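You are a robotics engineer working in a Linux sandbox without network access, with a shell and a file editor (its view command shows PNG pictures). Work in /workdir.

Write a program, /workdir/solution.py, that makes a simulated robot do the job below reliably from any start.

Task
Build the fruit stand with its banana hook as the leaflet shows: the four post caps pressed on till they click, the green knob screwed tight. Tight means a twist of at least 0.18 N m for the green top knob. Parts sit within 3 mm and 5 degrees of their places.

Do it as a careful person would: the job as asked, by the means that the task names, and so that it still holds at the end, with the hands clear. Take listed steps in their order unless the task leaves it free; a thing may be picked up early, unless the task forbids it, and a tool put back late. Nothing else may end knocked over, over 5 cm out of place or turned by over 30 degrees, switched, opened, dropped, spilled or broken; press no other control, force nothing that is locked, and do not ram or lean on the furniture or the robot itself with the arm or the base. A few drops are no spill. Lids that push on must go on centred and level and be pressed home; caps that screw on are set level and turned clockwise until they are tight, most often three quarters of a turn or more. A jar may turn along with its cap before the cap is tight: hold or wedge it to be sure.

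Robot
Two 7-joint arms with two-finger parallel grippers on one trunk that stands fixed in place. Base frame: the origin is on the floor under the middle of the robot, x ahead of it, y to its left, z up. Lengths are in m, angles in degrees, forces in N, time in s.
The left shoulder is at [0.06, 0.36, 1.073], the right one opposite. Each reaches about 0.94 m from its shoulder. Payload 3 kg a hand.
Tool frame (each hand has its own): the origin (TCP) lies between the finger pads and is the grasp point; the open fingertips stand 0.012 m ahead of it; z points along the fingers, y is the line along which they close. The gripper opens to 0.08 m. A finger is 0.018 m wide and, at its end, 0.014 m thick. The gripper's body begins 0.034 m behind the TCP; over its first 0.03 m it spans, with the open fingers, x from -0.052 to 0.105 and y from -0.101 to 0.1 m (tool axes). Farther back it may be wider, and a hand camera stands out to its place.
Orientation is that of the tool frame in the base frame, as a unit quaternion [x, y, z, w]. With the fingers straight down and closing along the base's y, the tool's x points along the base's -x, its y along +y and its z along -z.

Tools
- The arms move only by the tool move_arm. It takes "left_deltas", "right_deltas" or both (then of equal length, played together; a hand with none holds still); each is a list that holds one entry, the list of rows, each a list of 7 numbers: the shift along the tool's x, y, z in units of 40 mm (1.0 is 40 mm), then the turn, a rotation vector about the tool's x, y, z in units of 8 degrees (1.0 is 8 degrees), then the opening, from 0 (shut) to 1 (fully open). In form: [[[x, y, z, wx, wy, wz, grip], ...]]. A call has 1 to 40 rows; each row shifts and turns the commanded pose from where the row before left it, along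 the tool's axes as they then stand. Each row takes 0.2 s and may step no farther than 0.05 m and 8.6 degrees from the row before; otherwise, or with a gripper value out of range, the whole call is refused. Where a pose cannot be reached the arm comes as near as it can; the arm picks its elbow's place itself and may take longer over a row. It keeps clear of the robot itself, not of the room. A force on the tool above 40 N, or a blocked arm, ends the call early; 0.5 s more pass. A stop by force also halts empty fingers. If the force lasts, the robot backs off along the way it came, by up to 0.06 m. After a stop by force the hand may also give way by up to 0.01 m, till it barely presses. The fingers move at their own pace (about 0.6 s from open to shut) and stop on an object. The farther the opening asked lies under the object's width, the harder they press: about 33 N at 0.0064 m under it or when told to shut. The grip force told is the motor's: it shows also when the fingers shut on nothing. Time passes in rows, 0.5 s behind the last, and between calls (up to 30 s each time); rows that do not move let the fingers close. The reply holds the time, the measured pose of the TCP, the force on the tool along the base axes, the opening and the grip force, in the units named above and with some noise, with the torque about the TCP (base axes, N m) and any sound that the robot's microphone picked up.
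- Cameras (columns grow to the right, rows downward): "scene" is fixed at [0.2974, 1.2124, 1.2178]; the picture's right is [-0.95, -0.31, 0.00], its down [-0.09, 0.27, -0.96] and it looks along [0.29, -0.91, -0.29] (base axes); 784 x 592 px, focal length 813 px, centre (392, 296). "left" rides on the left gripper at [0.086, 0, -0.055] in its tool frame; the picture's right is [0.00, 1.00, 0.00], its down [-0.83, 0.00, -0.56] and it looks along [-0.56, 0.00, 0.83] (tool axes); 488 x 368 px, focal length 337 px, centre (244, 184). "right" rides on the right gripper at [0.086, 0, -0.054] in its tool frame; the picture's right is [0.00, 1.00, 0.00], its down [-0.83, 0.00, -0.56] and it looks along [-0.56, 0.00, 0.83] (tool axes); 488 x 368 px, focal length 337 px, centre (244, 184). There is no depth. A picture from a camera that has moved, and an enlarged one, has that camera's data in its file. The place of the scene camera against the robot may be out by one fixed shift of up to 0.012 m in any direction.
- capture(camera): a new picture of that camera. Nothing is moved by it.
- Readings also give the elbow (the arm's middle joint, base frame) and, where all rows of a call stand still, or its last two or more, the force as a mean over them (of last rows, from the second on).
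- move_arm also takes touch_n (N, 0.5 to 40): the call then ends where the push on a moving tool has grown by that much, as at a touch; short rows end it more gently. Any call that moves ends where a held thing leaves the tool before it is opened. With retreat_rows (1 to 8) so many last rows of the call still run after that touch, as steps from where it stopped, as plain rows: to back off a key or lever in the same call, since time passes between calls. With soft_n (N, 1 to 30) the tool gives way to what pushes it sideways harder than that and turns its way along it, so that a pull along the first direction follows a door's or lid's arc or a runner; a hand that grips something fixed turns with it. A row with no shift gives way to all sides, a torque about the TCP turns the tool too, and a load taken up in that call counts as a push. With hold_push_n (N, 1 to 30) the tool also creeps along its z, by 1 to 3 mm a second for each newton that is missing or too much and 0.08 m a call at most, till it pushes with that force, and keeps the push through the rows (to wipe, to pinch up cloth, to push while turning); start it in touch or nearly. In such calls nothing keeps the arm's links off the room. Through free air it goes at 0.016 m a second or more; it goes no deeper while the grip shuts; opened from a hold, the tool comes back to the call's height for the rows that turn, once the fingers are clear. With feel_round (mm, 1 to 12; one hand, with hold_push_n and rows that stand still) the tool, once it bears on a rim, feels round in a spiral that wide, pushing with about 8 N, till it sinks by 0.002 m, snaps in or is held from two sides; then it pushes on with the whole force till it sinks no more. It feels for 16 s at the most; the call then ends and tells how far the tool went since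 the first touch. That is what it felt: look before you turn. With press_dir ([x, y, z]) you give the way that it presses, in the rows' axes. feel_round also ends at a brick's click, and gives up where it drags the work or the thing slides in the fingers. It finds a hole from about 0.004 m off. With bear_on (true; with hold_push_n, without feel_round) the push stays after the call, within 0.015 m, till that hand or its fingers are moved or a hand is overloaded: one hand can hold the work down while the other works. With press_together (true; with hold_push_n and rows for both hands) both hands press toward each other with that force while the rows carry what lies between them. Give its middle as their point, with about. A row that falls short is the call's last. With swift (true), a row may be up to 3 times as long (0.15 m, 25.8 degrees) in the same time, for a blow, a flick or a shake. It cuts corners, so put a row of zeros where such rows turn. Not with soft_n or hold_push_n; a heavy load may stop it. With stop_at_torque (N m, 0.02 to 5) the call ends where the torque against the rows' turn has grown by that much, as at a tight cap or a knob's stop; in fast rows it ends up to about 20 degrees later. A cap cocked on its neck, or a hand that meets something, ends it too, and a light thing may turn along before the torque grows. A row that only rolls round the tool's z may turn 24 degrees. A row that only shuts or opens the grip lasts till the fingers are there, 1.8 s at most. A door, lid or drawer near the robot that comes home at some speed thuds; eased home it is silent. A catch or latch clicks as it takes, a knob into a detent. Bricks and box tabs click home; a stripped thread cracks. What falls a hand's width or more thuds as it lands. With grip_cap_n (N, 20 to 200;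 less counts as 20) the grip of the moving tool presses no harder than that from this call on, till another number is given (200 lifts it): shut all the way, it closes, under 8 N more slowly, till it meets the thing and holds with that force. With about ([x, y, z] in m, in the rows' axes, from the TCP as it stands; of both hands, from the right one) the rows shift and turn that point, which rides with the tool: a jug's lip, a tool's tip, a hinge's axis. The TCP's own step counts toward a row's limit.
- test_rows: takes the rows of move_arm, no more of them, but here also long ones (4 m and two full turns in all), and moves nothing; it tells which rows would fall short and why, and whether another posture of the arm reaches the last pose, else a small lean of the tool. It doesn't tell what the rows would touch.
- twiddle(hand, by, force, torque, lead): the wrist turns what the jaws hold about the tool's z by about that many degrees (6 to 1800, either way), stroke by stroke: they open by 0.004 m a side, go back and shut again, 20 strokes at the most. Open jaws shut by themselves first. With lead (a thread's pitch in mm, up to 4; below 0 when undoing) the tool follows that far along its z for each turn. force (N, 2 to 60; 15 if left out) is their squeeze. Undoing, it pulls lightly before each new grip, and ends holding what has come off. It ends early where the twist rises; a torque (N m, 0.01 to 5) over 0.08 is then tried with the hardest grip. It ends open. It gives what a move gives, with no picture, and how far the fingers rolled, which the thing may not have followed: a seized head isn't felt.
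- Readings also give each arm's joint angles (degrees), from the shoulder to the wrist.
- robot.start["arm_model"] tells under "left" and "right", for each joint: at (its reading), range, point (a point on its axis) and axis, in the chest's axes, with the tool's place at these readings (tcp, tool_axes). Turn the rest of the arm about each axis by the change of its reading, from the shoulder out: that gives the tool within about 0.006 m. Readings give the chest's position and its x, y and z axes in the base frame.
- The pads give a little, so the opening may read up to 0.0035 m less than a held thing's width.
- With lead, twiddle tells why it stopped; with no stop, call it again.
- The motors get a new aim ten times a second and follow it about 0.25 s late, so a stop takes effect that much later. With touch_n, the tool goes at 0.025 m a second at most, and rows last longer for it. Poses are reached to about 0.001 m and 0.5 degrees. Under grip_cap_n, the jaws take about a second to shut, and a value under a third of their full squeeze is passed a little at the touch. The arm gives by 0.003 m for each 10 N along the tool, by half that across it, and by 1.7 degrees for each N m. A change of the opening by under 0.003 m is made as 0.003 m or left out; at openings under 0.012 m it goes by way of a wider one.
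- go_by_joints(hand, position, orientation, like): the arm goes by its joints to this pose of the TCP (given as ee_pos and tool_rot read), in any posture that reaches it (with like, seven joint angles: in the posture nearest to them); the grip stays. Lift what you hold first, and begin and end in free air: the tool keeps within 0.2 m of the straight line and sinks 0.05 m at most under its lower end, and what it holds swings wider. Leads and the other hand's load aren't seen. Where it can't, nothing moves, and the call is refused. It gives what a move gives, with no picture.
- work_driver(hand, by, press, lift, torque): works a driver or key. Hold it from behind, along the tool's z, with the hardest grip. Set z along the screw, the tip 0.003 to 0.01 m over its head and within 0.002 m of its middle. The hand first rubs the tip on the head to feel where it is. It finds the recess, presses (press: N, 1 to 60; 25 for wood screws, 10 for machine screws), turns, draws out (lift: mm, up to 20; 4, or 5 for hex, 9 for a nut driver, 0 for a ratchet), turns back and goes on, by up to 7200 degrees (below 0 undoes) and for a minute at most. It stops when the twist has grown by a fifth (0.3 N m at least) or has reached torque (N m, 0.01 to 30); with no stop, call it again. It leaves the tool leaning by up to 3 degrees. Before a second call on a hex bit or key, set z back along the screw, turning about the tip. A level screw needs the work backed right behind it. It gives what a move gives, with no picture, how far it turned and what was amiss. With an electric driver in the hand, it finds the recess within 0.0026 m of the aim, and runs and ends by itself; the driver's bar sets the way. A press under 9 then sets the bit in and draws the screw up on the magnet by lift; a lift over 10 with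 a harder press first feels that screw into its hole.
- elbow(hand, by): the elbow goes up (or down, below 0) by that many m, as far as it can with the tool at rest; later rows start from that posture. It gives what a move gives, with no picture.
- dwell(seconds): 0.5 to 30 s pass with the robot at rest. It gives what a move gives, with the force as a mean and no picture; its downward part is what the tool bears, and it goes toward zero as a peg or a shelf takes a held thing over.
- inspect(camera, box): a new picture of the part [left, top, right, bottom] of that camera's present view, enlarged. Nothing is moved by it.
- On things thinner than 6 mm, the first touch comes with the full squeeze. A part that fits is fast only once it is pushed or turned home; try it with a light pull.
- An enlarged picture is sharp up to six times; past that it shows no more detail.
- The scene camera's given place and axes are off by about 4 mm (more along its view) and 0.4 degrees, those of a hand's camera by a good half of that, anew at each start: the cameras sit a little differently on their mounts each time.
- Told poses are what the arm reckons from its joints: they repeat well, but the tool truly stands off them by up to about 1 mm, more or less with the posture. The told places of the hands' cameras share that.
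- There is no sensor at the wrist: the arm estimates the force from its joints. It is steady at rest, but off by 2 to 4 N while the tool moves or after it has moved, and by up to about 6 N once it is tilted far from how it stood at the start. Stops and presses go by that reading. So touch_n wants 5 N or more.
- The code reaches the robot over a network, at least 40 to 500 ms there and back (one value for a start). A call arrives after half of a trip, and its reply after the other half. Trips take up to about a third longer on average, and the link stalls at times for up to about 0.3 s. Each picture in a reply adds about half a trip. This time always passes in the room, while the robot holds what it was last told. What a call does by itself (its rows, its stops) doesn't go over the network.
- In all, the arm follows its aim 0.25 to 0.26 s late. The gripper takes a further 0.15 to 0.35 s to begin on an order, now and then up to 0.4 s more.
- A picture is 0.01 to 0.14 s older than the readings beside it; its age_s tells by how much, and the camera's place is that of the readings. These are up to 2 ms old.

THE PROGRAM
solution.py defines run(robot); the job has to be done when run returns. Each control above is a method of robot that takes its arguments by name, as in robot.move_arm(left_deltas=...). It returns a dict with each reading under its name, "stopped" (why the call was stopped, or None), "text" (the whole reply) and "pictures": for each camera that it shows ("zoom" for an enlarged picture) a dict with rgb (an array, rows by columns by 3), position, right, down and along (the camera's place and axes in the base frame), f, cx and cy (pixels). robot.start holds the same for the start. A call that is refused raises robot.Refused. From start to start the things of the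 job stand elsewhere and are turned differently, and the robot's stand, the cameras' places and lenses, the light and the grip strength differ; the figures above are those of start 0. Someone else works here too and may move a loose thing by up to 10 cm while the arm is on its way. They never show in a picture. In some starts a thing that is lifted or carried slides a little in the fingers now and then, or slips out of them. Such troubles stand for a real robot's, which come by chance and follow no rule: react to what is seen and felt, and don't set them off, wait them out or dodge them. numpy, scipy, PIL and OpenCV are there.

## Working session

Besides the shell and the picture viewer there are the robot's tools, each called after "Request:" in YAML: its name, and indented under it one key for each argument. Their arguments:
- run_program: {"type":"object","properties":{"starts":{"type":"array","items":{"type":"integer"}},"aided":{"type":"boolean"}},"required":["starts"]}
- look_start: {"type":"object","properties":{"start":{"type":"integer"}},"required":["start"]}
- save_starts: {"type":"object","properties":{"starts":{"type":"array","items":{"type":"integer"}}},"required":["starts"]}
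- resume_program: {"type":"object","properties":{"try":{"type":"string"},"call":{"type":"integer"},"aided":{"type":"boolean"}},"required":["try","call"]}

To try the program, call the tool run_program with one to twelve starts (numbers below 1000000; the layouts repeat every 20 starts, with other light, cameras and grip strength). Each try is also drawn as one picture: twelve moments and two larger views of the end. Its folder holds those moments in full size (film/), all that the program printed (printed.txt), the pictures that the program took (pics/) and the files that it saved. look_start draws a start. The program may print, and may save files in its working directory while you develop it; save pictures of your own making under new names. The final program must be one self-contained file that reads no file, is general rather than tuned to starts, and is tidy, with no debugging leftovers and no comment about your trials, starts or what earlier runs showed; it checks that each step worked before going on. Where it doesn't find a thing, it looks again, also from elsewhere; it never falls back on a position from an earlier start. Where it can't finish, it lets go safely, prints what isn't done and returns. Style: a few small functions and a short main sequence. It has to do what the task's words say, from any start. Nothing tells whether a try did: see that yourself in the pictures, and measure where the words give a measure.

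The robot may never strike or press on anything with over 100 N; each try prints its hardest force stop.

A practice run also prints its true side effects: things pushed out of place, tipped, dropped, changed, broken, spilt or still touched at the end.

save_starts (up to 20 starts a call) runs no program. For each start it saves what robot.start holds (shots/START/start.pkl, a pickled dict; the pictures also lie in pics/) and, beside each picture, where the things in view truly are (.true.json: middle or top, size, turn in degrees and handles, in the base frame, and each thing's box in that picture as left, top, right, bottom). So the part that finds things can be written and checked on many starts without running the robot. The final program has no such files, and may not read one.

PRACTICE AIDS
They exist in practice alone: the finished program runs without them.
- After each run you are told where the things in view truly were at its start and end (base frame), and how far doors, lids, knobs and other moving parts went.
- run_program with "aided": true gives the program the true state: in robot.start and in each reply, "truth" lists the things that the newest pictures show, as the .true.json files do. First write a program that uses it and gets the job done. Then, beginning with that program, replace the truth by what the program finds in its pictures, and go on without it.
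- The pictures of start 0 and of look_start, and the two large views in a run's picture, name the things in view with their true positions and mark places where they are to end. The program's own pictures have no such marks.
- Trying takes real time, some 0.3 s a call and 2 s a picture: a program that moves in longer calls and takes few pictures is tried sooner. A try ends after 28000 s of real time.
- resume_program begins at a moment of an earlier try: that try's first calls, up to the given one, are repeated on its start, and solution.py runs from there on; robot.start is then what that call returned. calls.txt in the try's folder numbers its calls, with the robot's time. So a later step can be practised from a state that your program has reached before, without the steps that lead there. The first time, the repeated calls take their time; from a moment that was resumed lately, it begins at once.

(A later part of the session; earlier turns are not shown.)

Request:
run_program:
  starts: [133,139,136,132]
  aided: true

```text
start 133: the program ran to its end; ended at 501 s after 170 calls; force stops 0; side effects: none; picture: runs/029_start133/film.png
truly, at the start (base frame, m): bamboo base with posts middle [0.785, 0.012, 0.788], turned -87.0 degrees; long dark board middle [0.861, 0.307, 0.765], turned -91.0 degrees; floor slat middle [0.707, 0.309, 0.755], turned -91.0 degrees; long dark board middle [0.823, 0.307, 0.765], turned -91.0 degrees; floor slat middle [0.663, 0.309, 0.755], turned -91.0 degrees; long dark board middle [0.785, 0.308, 0.765], turned -91.0 degrees; floor slat middle [0.619, 0.31, 0.755], turned -91.0 degrees; long dark board middle [0.747, 0.308, 0.765], turned -91.0 degrees; floor slat middle [0.575, 0.311, 0.755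], turned -91.0 degrees; end board with hand slot middle [0.88, -0.232, 0.782], turned -88.0 degrees; notched bearer middle [0.718, -0.167, 0.758], turned -88.0 degrees; end board with hand slot middle [0.84, -0.233, 0.782], turned -88.0 degrees; notched bearer middle [0.719, -0.212, 0.758], turned -88.0 degrees; mast middle [0.865, -0.382, 0.873], turned -88.0 degrees; banana hook arm middle [0.719, -0.267, 0.76], turned -88.0 degrees; green top knob middle [0.634, -0.369, 0.761], turned -88.0 degrees
truly, at the end (base frame, m): bamboo base with posts middle [0.785, 0.013, 0.788], turned -87.0 degrees; long dark board middle [0.861, 0.307, 0.765], turned -91.0 degrees; floor slat middle [0.707, 0.309, 0.755], turned -91.0 degrees; long dark board middle [0.823, 0.307, 0.765], turned -91.0 degrees; floor slat middle [0.663, 0.309, 0.755], turned -91.0 degrees; long dark board middle [0.785, 0.308, 0.765], turned -91.0 degrees; floor slat middle [0.619, 0.31, 0.755], turned -91.0 degrees; long dark board middle [0.747, 0.308, 0.765], turned -91.0 degrees; floor slat middle [0.575, 0.311, 0.755], turned -91.0 degrees; end board with hand slot middle [0.88, -0.232, 0.782], turned -88.0 degrees; notched bearer middle [0.718, -0.167, 0.758], turned -88.0 degrees; end board with hand slot middle [0.84, -0.233, 0.782], turned -88.0 degrees; notched bearer middle [0.719, -0.212, 0.758], turned -88.0 degrees; mast middle [0.887, 0.019, 0.886], turned 3.0 degrees; banana hook arm middle [0.824, 0.017, 0.992], turned -88.0 degrees; green top knob middle [0.886, 0.019, 1.013], turned -169.0 degrees
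home {'mast': ([-2.7, 0.8, 98.0], 2), 'banan': ([-67.7, 2.2, 202.0], 2), 'green': ([-6.7, 1.0, 226.0], 2)}
upright {'mast': ([-0.7, 0.7, 98.0], 0), 'banan': ([-63.7, 2.0, 204.0], 0), 'green': ([-1.7, 0.7, 225.0], 0)}
end {'mast': ([-0.7, 0.7, 98.0], 0), 'banan': ([-63.7, 2.0, 204.0], 0), 'green': ([-1.7, 0.7, 225.0], 0)}
The fruit stand is built.

start 139: the program ran to its end; ended at 981 s after 416 calls; force stops 0; side effects: none; picture: runs/029_start139/film.png
truly, at the start (base frame, m): bamboo base with posts middle [0.788, 0.02, 0.788], turned -96.0 degrees; long dark board middle [0.867, 0.325, 0.765], turned -90.0 degrees; floor slat middle [0.713, 0.325, 0.755], turned -90.0 degrees; long dark board middle [0.829, 0.325, 0.765], turned -90.0 degrees; floor slat middle [0.669, 0.325, 0.755], turned -90.0 degrees; long dark board middle [0.791, 0.325, 0.765], turned -90.0 degrees; floor slat middle [0.625, 0.325, 0.755], turned -90.0 degrees; long dark board middle [0.753, 0.325, 0.765], turned -90.0 degrees; floor slat middle [0.581, 0.325, 0.755], turned -90.0 degrees; end board with hand slot middle [0.865, -0.235, 0.782], turned -90.0 degrees; notched bearer middle [0.705, -0.165, 0.758], turned -90.0 degrees; end board with hand slot middle [0.825, -0.235, 0.782], turned -90.0 degrees; notched bearer middle [0.705, -0.21, 0.758], turned -90.0 degrees; mast middle [0.845, -0.385, 0.873], turned -90.0 degrees; banana hook arm middle [0.703, -0.265, 0.76], turned -90.0 degrees; green top knob middle [0.615, -0.365, 0.761], turned -90.0 degrees
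truly, at the end (base frame, m): bamboo base with posts middle [0.787, 0.02, 0.788], turned -96.0 degrees; long dark board middle [0.867, 0.325, 0.765], turned -90.0 degrees; floor slat middle [0.713, 0.325, 0.755], turned -90.0 degrees; long dark board middle [0.829, 0.325, 0.765], turned -90.0 degrees; floor slat middle [0.669, 0.325, 0.755], turned -90.0 degrees; long dark board middle [0.791, 0.325, 0.765], turned -90.0 degrees; floor slat middle [0.625, 0.325, 0.755], turned -90.0 degrees; long dark board middle [0.753, 0.325, 0.765], turned -90.0 degrees; floor slat middle [0.581, 0.325, 0.755], turned -90.0 degrees; end board with hand slot middle [0.865, -0.235, 0.782], turned -90.0 degrees; notched bearer middle [0.705, -0.165, 0.758], turned -90.0 degrees; end board with hand slot middle [0.825, -0.235, 0.782], turned -90.0 degrees; notched bearer middle [0.705, -0.21, 0.758], turned -90.0 degrees; mast middle [0.888, 0.009, 0.886], turned -6.0 degrees; banana hook arm middle [0.824, 0.016, 0.991], turned -96.0 degrees; green top knob middle [0.885, 0.009, 1.014], turned 179.0 degrees
Setback: the stand is not where it was.
Setback: the knob is not in the right hand.
home {'mast': ([-2.4, 0.5, 98.0], 2), 'banan': ([-67.7, -0.3, 202.0], 2), 'green': ([-6.4, 0.1, 226.0], 2)}
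Setback: the mast leans.
Setback: the mast leans.
Setback: the mast leans.
Setback: the mast leans.
Setback: the left arm stopped on its way: out of reach.
Setback: the left arm stopped on its way: out of reach.
Stopped: after six tries, the left arm stopped on its way: out of reach. Not built in: cap (4), bearer (2), slat (4), end board (2), long board (4).

start 136: the program ran to its end; ended at 483 s after 180 calls; force stops 0; side effects: none; picture: runs/029_start136/film.png
truly, at the start (base frame, m): bamboo base with posts middle [0.71, 0.033, 0.788], turned -89.0 degrees; long dark board middle [0.868, 0.322, 0.765], turned -91.0 degrees; floor slat middle [0.714, 0.324, 0.755], turned -91.0 degrees; long dark board middle [0.83, 0.323, 0.765], turned -91.0 degrees; floor slat middle [0.67, 0.325, 0.755], turned -91.0 degrees; long dark board middle [0.792, 0.323, 0.765], turned -91.0 degrees; floor slat middle [0.626, 0.326, 0.755], turned -91.0 degrees; long dark board middle [0.754, 0.324, 0.765], turned -91.0 degrees; floor slat middle [0.582, 0.326, 0.755], turned -91.0 degrees; end board with hand slot middle [0.865, -0.235, 0.782], turned -90.0 degrees; notched bearer middle [0.705, -0.165, 0.758], turned -90.0 degrees; end board with hand slot middle [0.825, -0.235, 0.782], turned -90.0 degrees; notched bearer middle [0.705, -0.21, 0.758], turned -90.0 degrees; mast middle [0.845, -0.385, 0.873], turned -90.0 degrees; banana hook arm middle [0.703, -0.265, 0.76], turned -90.0 degrees; green top knob middle [0.615, -0.365, 0.761], turned -90.0 degrees
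truly, at the end (base frame, m): bamboo base with posts middle [0.709, 0.033, 0.788], turned -89.0 degrees; long dark board middle [0.868, 0.322, 0.765], turned -91.0 degrees; floor slat middle [0.714, 0.324, 0.755], turned -91.0 degrees; long dark board middle [0.83, 0.323, 0.765], turned -91.0 degrees; floor slat middle [0.67, 0.325, 0.755], turned -91.0 degrees; long dark board middle [0.792, 0.323, 0.765], turned -91.0 degrees; floor slat middle [0.626, 0.326, 0.755], turned -91.0 degrees; long dark board middle [0.754, 0.324, 0.765], turned -91.0 degrees; floor slat middle [0.582, 0.326, 0.755], turned -91.0 degrees; end board with hand slot middle [0.865, -0.235, 0.782], turned -90.0 degrees; notched bearer middle [0.705, -0.165, 0.758], turned -90.0 degrees; end board with hand slot middle [0.825, -0.235, 0.782], turned -90.0 degrees; notched bearer middle [0.705, -0.21, 0.758], turned -90.0 degrees; mast middle [0.811, 0.035, 0.886], turned 1.0 degrees; banana hook arm middle [0.749, 0.034, 0.992], turned -90.0 degrees; green top knob middle [0.811, 0.035, 1.013], turned -175.0 degrees
home {'mast': ([-2.9, -0.7, 98.0], 2), 'banan': ([-67.9, -0.6, 202.0], 2), 'green': ([-6.9, -0.7, 226.0], 2)}
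upright {'mast': ([-0.9, 0.2, 98.0], 0), 'banan': ([-62.9, 0.3, 204.0], 0), 'green': ([-0.9, 0.2, 225.0], 0)}
end {'mast': ([-0.9, 0.2, 98.0], 0), 'banan': ([-62.9, 0.3, 204.0], 0), 'green': ([-0.9, 0.2, 225.0], 0)}
The fruit stand is built.

start 132: the program ran to its end; ended at 504 s after 173 calls; force stops 0; side effects: none; picture: runs/029_start132/film.png
truly, at the start (base frame, m): bamboo base with posts middle [0.735, 0.02, 0.788], turned -90.0 degrees; long dark board middle [0.862, 0.312, 0.765], turned -92.0 degrees; floor slat middle [0.708, 0.316, 0.755], turned -92.0 degrees; long dark board middle [0.824, 0.313, 0.765], turned -92.0 degrees; floor slat middle [0.664, 0.317, 0.755], turned -92.0 degrees; long dark board middle [0.786, 0.314, 0.765], turned -92.0 degrees; floor slat middle [0.62, 0.319, 0.755], turned -92.0 degrees; long dark board middle [0.748, 0.315, 0.765], turned -92.0 degrees; floor slat middle [0.576, 0.32, 0.755], turned -92.0 degrees; end board with hand slot middle [0.876, -0.235, 0.782], turned -87.0 degrees; notched bearer middle [0.713, -0.173, 0.758], turned -87.0 degrees; end board with hand slot middle [0.836, -0.237, 0.782], turned -87.0 degrees; notched bearer middle [0.715, -0.218, 0.758], turned -87.0 degrees; mast middle [0.863, -0.386, 0.873], turned -87.0 degrees; banana hook arm middle [0.715, -0.273, 0.76], turned -87.0 degrees; green top knob middle [0.632, -0.377, 0.761], turned -87.0 degrees
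truly, at the end (base frame, m): bamboo base with posts middle [0.734, 0.019, 0.788], turned -90.0 degrees; long dark board middle [0.862, 0.312, 0.765], turned -92.0 degrees; floor slat middle [0.708, 0.316, 0.755], turned -92.0 degrees; long dark board middle [0.824, 0.313, 0.765], turned -92.0 degrees; floor slat middle [0.664, 0.317, 0.755], turned -92.0 degrees; long dark board middle [0.786, 0.314, 0.765], turned -92.0 degrees; floor slat middle [0.62, 0.319, 0.755], turned -92.0 degrees; long dark board middle [0.748, 0.315, 0.765], turned -92.0 degrees; floor slat middle [0.576, 0.32, 0.755], turned -92.0 degrees; end board with hand slot middle [0.876, -0.235, 0.782], turned -87.0 degrees; notched bearer middle [0.713, -0.173, 0.758], turned -87.0 degrees; end board with hand slot middle [0.836, -0.237, 0.782], turned -87.0 degrees; notched bearer middle [0.715, -0.218, 0.758], turned -87.0 degrees; mast middle [0.836, 0.02, 0.886], turned 0.0 degrees; banana hook arm middle [0.773, 0.02, 0.992], turned -91.0 degrees; green top knob middle [0.835, 0.02, 1.013], turned -175.0 degrees
home {'mast': ([-2.9, 0.0, 98.0], 2), 'banan': ([-67.9, 1.0, 202.0], 2), 'green': ([-6.9, 0.0, 226.0], 2)}
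upright {'mast': ([-0.9, 1.0, 98.0], 0), 'banan': ([-63.9, 1.0, 204.0], 0), 'green': ([-1.9, 1.0, 225.0], 0)}
end {'mast': ([-0.9, 1.0, 98.0], 0), 'banan': ([-63.9, 1.0, 204.0], 0), 'green': ([-1.9, 1.0, 225.0], 0)}
The fruit stand is built.
```

```bash
cd /workdir; for s in 133 136 132; do grep -E 'rocked|upright' runs/029_start$s/trace.txt | cut -c1-150;  done; sed -n '/=== STEP 7/,$p' runs/029_start139/trace.txt | grep -E 'rocked|upright|look_over|plan|SETB|see_st|survey|stopped|short|reach' | cut -c1-330; grep -B6 -A3 SETBACK runs/029_start139/trace.txt | head -24 | cut -c1-220
```

```text
# 158 rocked [-6.42 -0.87 -0.  ] [-1.3, 0.2, -0.5] None
# 159 rocked [ 0.14 -0.41 -0.  ] [-0.3, 1.9, -1.0] None
# 163 upright [ 2.17  0.62 -0.  ]
# 168 rocked [-5.82 -0.02 -0.  ] [-1.1, -0.6, -0.4] None
# 169 rocked [ 0.2   0.34 -0.  ] [1.9, 0.6, -0.7] None
# 173 upright [ 1.53 -1.01 -0.  ]
# 161 rocked [-5.69 -0.47 -0.  ] [-0.5, -2.4, -1.8] None
# 162 rocked [-0.45  0.13 -0.  ] [2.2, 0.1, -0.3] None
# 166 upright [ 2.16 -0.48 -0.  ]
# 234 plan knob left [ 884.73   10.49 1000.05] hold [ 0.  0. 20.] [ 0.5  -0.29 -0.82] cant 0.0 head -36.0 cost 8.7
# 237 look_over knob [-0.55 -1.08  0.01] [ 0. -0.  0.] 0.9
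# 239 look_over knob [ 0.06 -0.21 -0.  ] [-0. -0.  0.] 0.91
# 243 rocked [-4.36  1.57 -0.  ] [-3.0, -0.5, -1.5] None
# 244 rocked [-1.26  0.59 -0.  ] [0.4, -1.1, -1.0] None
# 248 look_over knob [-6.84 -0.11  0.22] [ 0. -0.  0.] 0.94
# 248 upright [ 5.56 -0.03 -0.  ]
# 248 SETBACK the mast leans
# 270 survey [765.53  22.57 740.  ] missing []
# 270 plan knob left [886.29   9.39 999.91] hold [ 0.  0. 20.] [ 0.5  -0.29 -0.82] cant 0.0 head -36.0 cost 9.1
# 273 look_over knob [-0.39 -0.25  0.01] [ 0. -0.  0.] 0.95
# 275 look_over knob [-0.12 -0.18  0.  ] [-0. -0.  0.] 0.92
# 279 rocked [-4.24  1.42 -0.  ] [-2.3, -1.5, -1.0] None
# 280 rocked [-1.25  0.34 -0.  ] [-1.1, -1.4, -1.2] None
# 284 look_over knob [-6.12 -1.53  0.2 ] [ 0. -0.  0.] 0.94
# 284 upright [ 5.   1.2 -0. ]
# 284 SETBACK the mast leans
# 306 survey [765.47  22.71 740.  ] missing []
# 306 plan knob left [886.78   8.3  998.82] hold [ 0.  0. 20.] [ 0.57 -0.   -0.82] cant 0.0 head -186.0 cost 9.7
# 309 look_over knob [-1.28  0.9   0.07] [ 0. -0. -0.] 0.92
# 311 look_over knob [-0.26  0.26  0.02] [-0.  0.  0.] 0.94
# 315 rocked [-5.61 -0.32 -0.  ] [-1.1, -0.6, -0.2] None
# 316 rocked [-0.46  0.88 -0.  ] [0.2, 1.0, -0.6] None
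# 320 look_over knob [-6.91 -0.11  0.3 ] [0. 0. 0.] 0.94
# 320 upright [ 6.42  0.26 -0.  ]
# 320 SETBACK the mast leans
# 343 survey [765.77  22.61 740.  ] missing []
# 343 plan knob left [885.66   9.15 998.12] hold [ 0.  0. 20.] [ 0.57 -0.   -0.82] cant 0.0 head -186.0 cost 9.4
# 346 look_over knob [-0.15  0.23  0.01] [-0.  0. -0.] 0.92
# 348 look_over knob [-0.24 -0.13  0.01] [-0.  0. -0.] 0.94
# 352 rocked [-5.5  -0.13 -0.  ] [-1.6, -0.5, -0.8] None
# 353 rocked [-1.31 -0.38 -0.  ] [0.3, -0.4, -0.4] None
# 357 look_over knob [-8.22 -1.6   0.36] [-0. -0.  0.] 0.94
# 357 upright [ 7.04  0.31 -0.  ]
# 357 SETBACK the mast leans
362 elbow left {'hand': 'left', 'by': 0.15} [0.5744, 0.2994, 1.0655] F [-0.2, 0.9, -0.9] w 0.08 E [0.113, 0.3021, 1.3899] J [119.4, 10.6, -115.1, 124.2, 10.7, 61.3, -1.3]  left hand out of reach, approached as far as the arm can: row 1
366 elbow left {'hand': 'left', 'by': 0.15} [0.7789, 0.4046, 1.0659] F [-0.3, 1.0, -0.7] w 0.08 E [0.2989, 0.428, 1.285] J [153.4, -36.8, -146.2, 72.1, -20.5, 76.8, -83.5]  left hand out of reach, approached as far as the arm can: row 1
378 elbow right {'hand': 'right', 'by': 0.15} [0.781, -0.4027, 1.0619] F [-1.1, -1.7, 1.2] w 0.08 E [0.3011, -0.4109, 1.2881] J [-19.5, 35.2, 23.2, 72.1, -13.7, 75.5, -87.0]  right hand out of reach, approached as far as the arm can: row 1
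# 383 survey [765.82  22.61 740.  ] missing []
# 383 plan knob left [885.1    9.13 997.62] hold [ 0.  0. 20.] [ 0.57 -0.   -0.82] cant 0.0 head -186.0 cost 9.5
384 elbow left {'hand': 'left', 'by': 0.15} [0.6271, 0.3008, 1.0592] F [0.9, 0.6, -2.8] w 0.08 E [0.1641, 0.4131, 1.3781] J [110.4, -11.4, -107.0, 117.8, 11.7, 56.7, -89.1]  left hand out of reach, approached as far as the arm can: row 1
385 move_arm left {'left_deltas': 39} [0.7977, 0.0911, 1.1096] F [-1.3, 0.9, 0.3] w 0.08 E [0.3642, 0.3619, 1.192] J [164.0, -68.2, -89.0, 63.2, -91.0, 91.9, -112.1]  left hand out of reach, approached as far as the arm can: row 30 (row 30: joint 1 at its end (1 is at the shoulder); short by 0.007 m and 2.0 degrees)
# 386 SETBACK the left arm stopped on its way: out of reach
387 elbow left {'hand': 'left', 'by': 0.15} [0.7757, 0.1166, 1.1085] F [0.0, 0.7, -0.5] w 0.08 E [0.3319, 0.363, 1.2529] J [163.3, -49.6, -113.4, 67.9, -60.2, 82.2, -106.6]  left hand out of reach, approached as far as the arm can: row 1
394 elbow left {'hand': 'left', 'by': 0.15} [0.7802, 0.4047, 1.0657] F [0.8, 1.8, -0.2] w 0.08 E [0.299, 0.4201, 1.2871] J [156.6, -35.7, -151.2, 72.2, -17.1, 75.9, -85.4]  left hand out of reach, approached as far as the arm can: row 1
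# 410 survey [765.77  22.58 740.  ] missing []
# 410 plan knob left [885.03   9.01 997.62] hold [ 0.  0. 20.] [ 0.57 -0.   -0.82] cant 0.0 head -186.0 cost 39.5
411 elbow left {'hand': 'left', 'by': 0.15} [0.6273, 0.3011, 1.0598] F [-0.3, 1.4, -1.7] w 0.08 E [0.164, 0.4259, 1.3751] J [107.2, -13.8, -103.2, 117.9, 8.8, 56.2, -87.1]  left hand out of reach, approached as far as the arm can: row 1
412 move_arm left {'left_deltas': 39} [0.7974, 0.0913, 1.1092] F [-0.6, -0.4, 0.5] w 0.08 E [0.3629, 0.363, 1.194] J [163.7, -67.6, -89.9, 63.6, -90.2, 91.3, -111.8]  left hand out of reach, approached as far as the arm can: row 30 (row 30: joint 1 at its end (1 is at the shoulder); short by 0.008 m and 2.0 degrees)
# 413 SETBACK the left arm stopped on its way: out of reach
# 413 FAILED after six tries, the left arm stopped on its way: out of reach
414 elbow left {'hand': 'left', 'by': 0.15} [0.7749, 0.1165, 1.1094] F [-0.7, 0.7, -2.0] w 0.08 E [0.3381, 0.3671, 1.244] J [162.1, -52.7, -108.3, 67.3, -64.9, 85.0, -105.5]  left hand out of reach, approached as far as the arm can: row 1
27 move_arm right {'right_deltas': 9} [0.6694, -0.0804, 1.0608] F [-1.2, 1.9, 0.5] w 0.08 E [0.2443, -0.292, 1.334] J [15.7, 22.5, 10.7, 89.7, -4.6, 68.2, -56.4] 
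28 move_arm right {'right_deltas': 5} [0.6692, -0.0805, 0.9249] F [-2.2, -0.1, 0.5] w 0.08 E [0.2781, -0.283, 1.304] J [15.9, 30.5, 10.1, 98.2, -6.6, 51.8, -55.2] 
# 30 see_stand [765.5   22.82 740.  ] -5.85 [0.06 0.27 0.  ] 0.85
31 move_arm left {'left_deltas': 6, 'touch_n': 10} [0.6929, 0.1434, 0.8599] F [-0.5, 0.3, -1.3] w 0.0499 E [0.302, 0.29, 1.2809] J [14.3, 35.9, 5.1, 99.3, -4.4, 44.9, -74.3] 
32 move_arm right {'right_deltas': 6, 'touch_n': 10} [0.6697, -0.0803, 0.8606] F [-1.0, 2.8, 0.7] w 0.0499 E [0.299, -0.2763, 1.2791] J [16.2, 36.4, 9.5, 98.9, -8.0, 45.3, -54.8] 
# 34 see_stand [769.55  19.62 740.  ] -6.1 [ 4.36 -2.77  0.  ] 0.1
# 34 SETBACK the stand is not where it was
35 move_arm left {'left_deltas': 1} [0.6928, 0.1435, 0.8599] F [-0.4, 0.2, -1.4] w 0.056 E [0.302, 0.29, 1.2809] J [14.3, 35.9, 5.1, 99.4, -4.4, 45.0, -74.3] 
36 move_arm left {'left_deltas': 6} [0.6924, 0.1434, 0.9102] F [0.9, 0.2, 0.2] w 0.056 E [0.2849, 0.2961, 1.3009] J [13.8, 31.2, 5.8, 99.0, -4.0, 50.0, -74.5] 
37 move_arm right {'right_deltas': 1} [0.6697, -0.0803, 0.8606] F [-0.9, 2.8, 0.8] w 0.056 E [0.299, -0.2763, 1.2791] J [16.2, 36.4, 9.5, 98.9, -8.0, 45.3, -54.8] 
--
141 move_arm right {'right_deltas': 5, 'touch_n': 10} [0.6144, -0.365, 0.808] F [-0.9, 1.1, 1.5] w 0.08 E [0.276, -0.377, 1.317] J [-6.8, 27.0, 5.9, 125.6, -5.6, 27.8, -56.4] 
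# 142 look_over knob [-0.21 -0.12 -0.  ] [ 0. -0. -0.] 0.93
143 move_arm right {'right_deltas': 1} [0.6144, -0.365, 0.808] F [-0.8, 1.1, 1.3] w 0.0518 E [0.276, -0.377, 1.317] J [-6.8, 27.0, 5.9, 125.6, -5.6, 27.8, -56.4] 
144 move_arm right {'right_deltas': 9, 'touch_n': 10} [0.6149, -0.365, 0.7679] F [-2.6, -0.1, 2.1] w 0.0518 E [0.2988, -0.3791, 1.2951] J [-6.2, 32.7, 5.0, 124.1, -6.6, 23.6, -55.6] 
145 move_arm right {'right_deltas': 1} [0.6149, -0.365, 0.768] F [-3.2, 0.1, 2.0] w 0.0307 E [0.2988, -0.3791, 1.2951] J [-6.2, 32.6, 5.0, 124.1, -6.6, 23.6, -55.6] 
146 move_arm right {'right_deltas': 7} [0.6143, -0.365, 0.8135] F [-1.0, -0.1, -0.5] w 0.0208 E [0.273, -0.378, 1.32] J [-7.1, 26.3, 6.2, 125.8, -5.7, 28.2, -56.4] stopped in row 7 (right hand): the held thing left the t
# 146 SETBACK the knob is not in the right hand
147 move_arm right {'right_deltas': 1} [0.6143, -0.3649, 0.8135] F [-1.0, 0.0, -0.5] w 0.0266 E [0.273, -0.378, 1.32] J [-7.1, 26.3, 6.2, 125.8, -5.7, 28.2, -56.4] 
148 move_arm right {'right_deltas': 6} [0.6142, -0.3649, 0.8638] F [-2.6, 0.8, -1.1] w 0.0266 E [0.2431, -0.3751, 1.3431] J [-7.9, 19.7, 7.3, 126.5, -4.3, 34.0, -57.3] 
# 148 route right [ 628.15 -298.39 1056.62] 86 room 30.0 1
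--
# 244 rocked [-1.26  0.59 -0.  ] [0.4, -1.1, -1.0] None
245 move_arm left {'left_deltas': 1} [0.8909, 0.0096, 1.0196] F [0.1, -0.3, -0.7] w 0.0368 E [0.3569, 0.248, 1.1501] J [18.6, 61.8, 7.6, 42.6, 3.3, 40.3, -18.2] 
```

```bash
cd /workdir; ls; ls dev; wc -l dev/*.py
```

```text
dev
dev_023
dev_025
final_027.py
pics
runs
shots
solution.py
start0
arm.py
build.sh
cell.py
ed.py
ev.sh
fake.py
final.sh
fk2.py
fkall.sh
geo.py
head.txt
hooks.py
k.sh
lib.py
m0.py
m1.py
main.py
mont.py
ov.py
refit.py
search.py
shapes.py
slips.py
steps.py
sv.py
t.sh
t1.py
t10.py
t2.py
t3.py
t4.py
t5.py
t6.py
t7.py
t8.py
t9.py
tr.sh
tri.py
util.py
vis.py
   160 dev/arm.py
   202 dev/cell.py
    10 dev/ed.py
    65 dev/fake.py
    42 dev/fk2.py
   186 dev/geo.py
   107 dev/hooks.py
    46 dev/lib.py
    18 dev/m0.py
    68 dev/m1.py
    63 dev/main.py
     9 dev/mont.py
     7 dev/ov.py
    18 dev/refit.py
   169 dev/search.py
    98 dev/shapes.py
    13 dev/slips.py
   616 dev/steps.py
    17 dev/sv.py
     8 dev/t1.py
    30 dev/t10.py
    12 dev/t2.py
    28 dev/t3.py
    13 dev/t4.py
    11 dev/t5.py
    19 dev/t6.py
    19 dev/t7.py
    16 dev/t8.py
    32 dev/t9.py
    29 dev/tri.py
    96 dev/util.py
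   240 dev/vis.py
  2467 total
```

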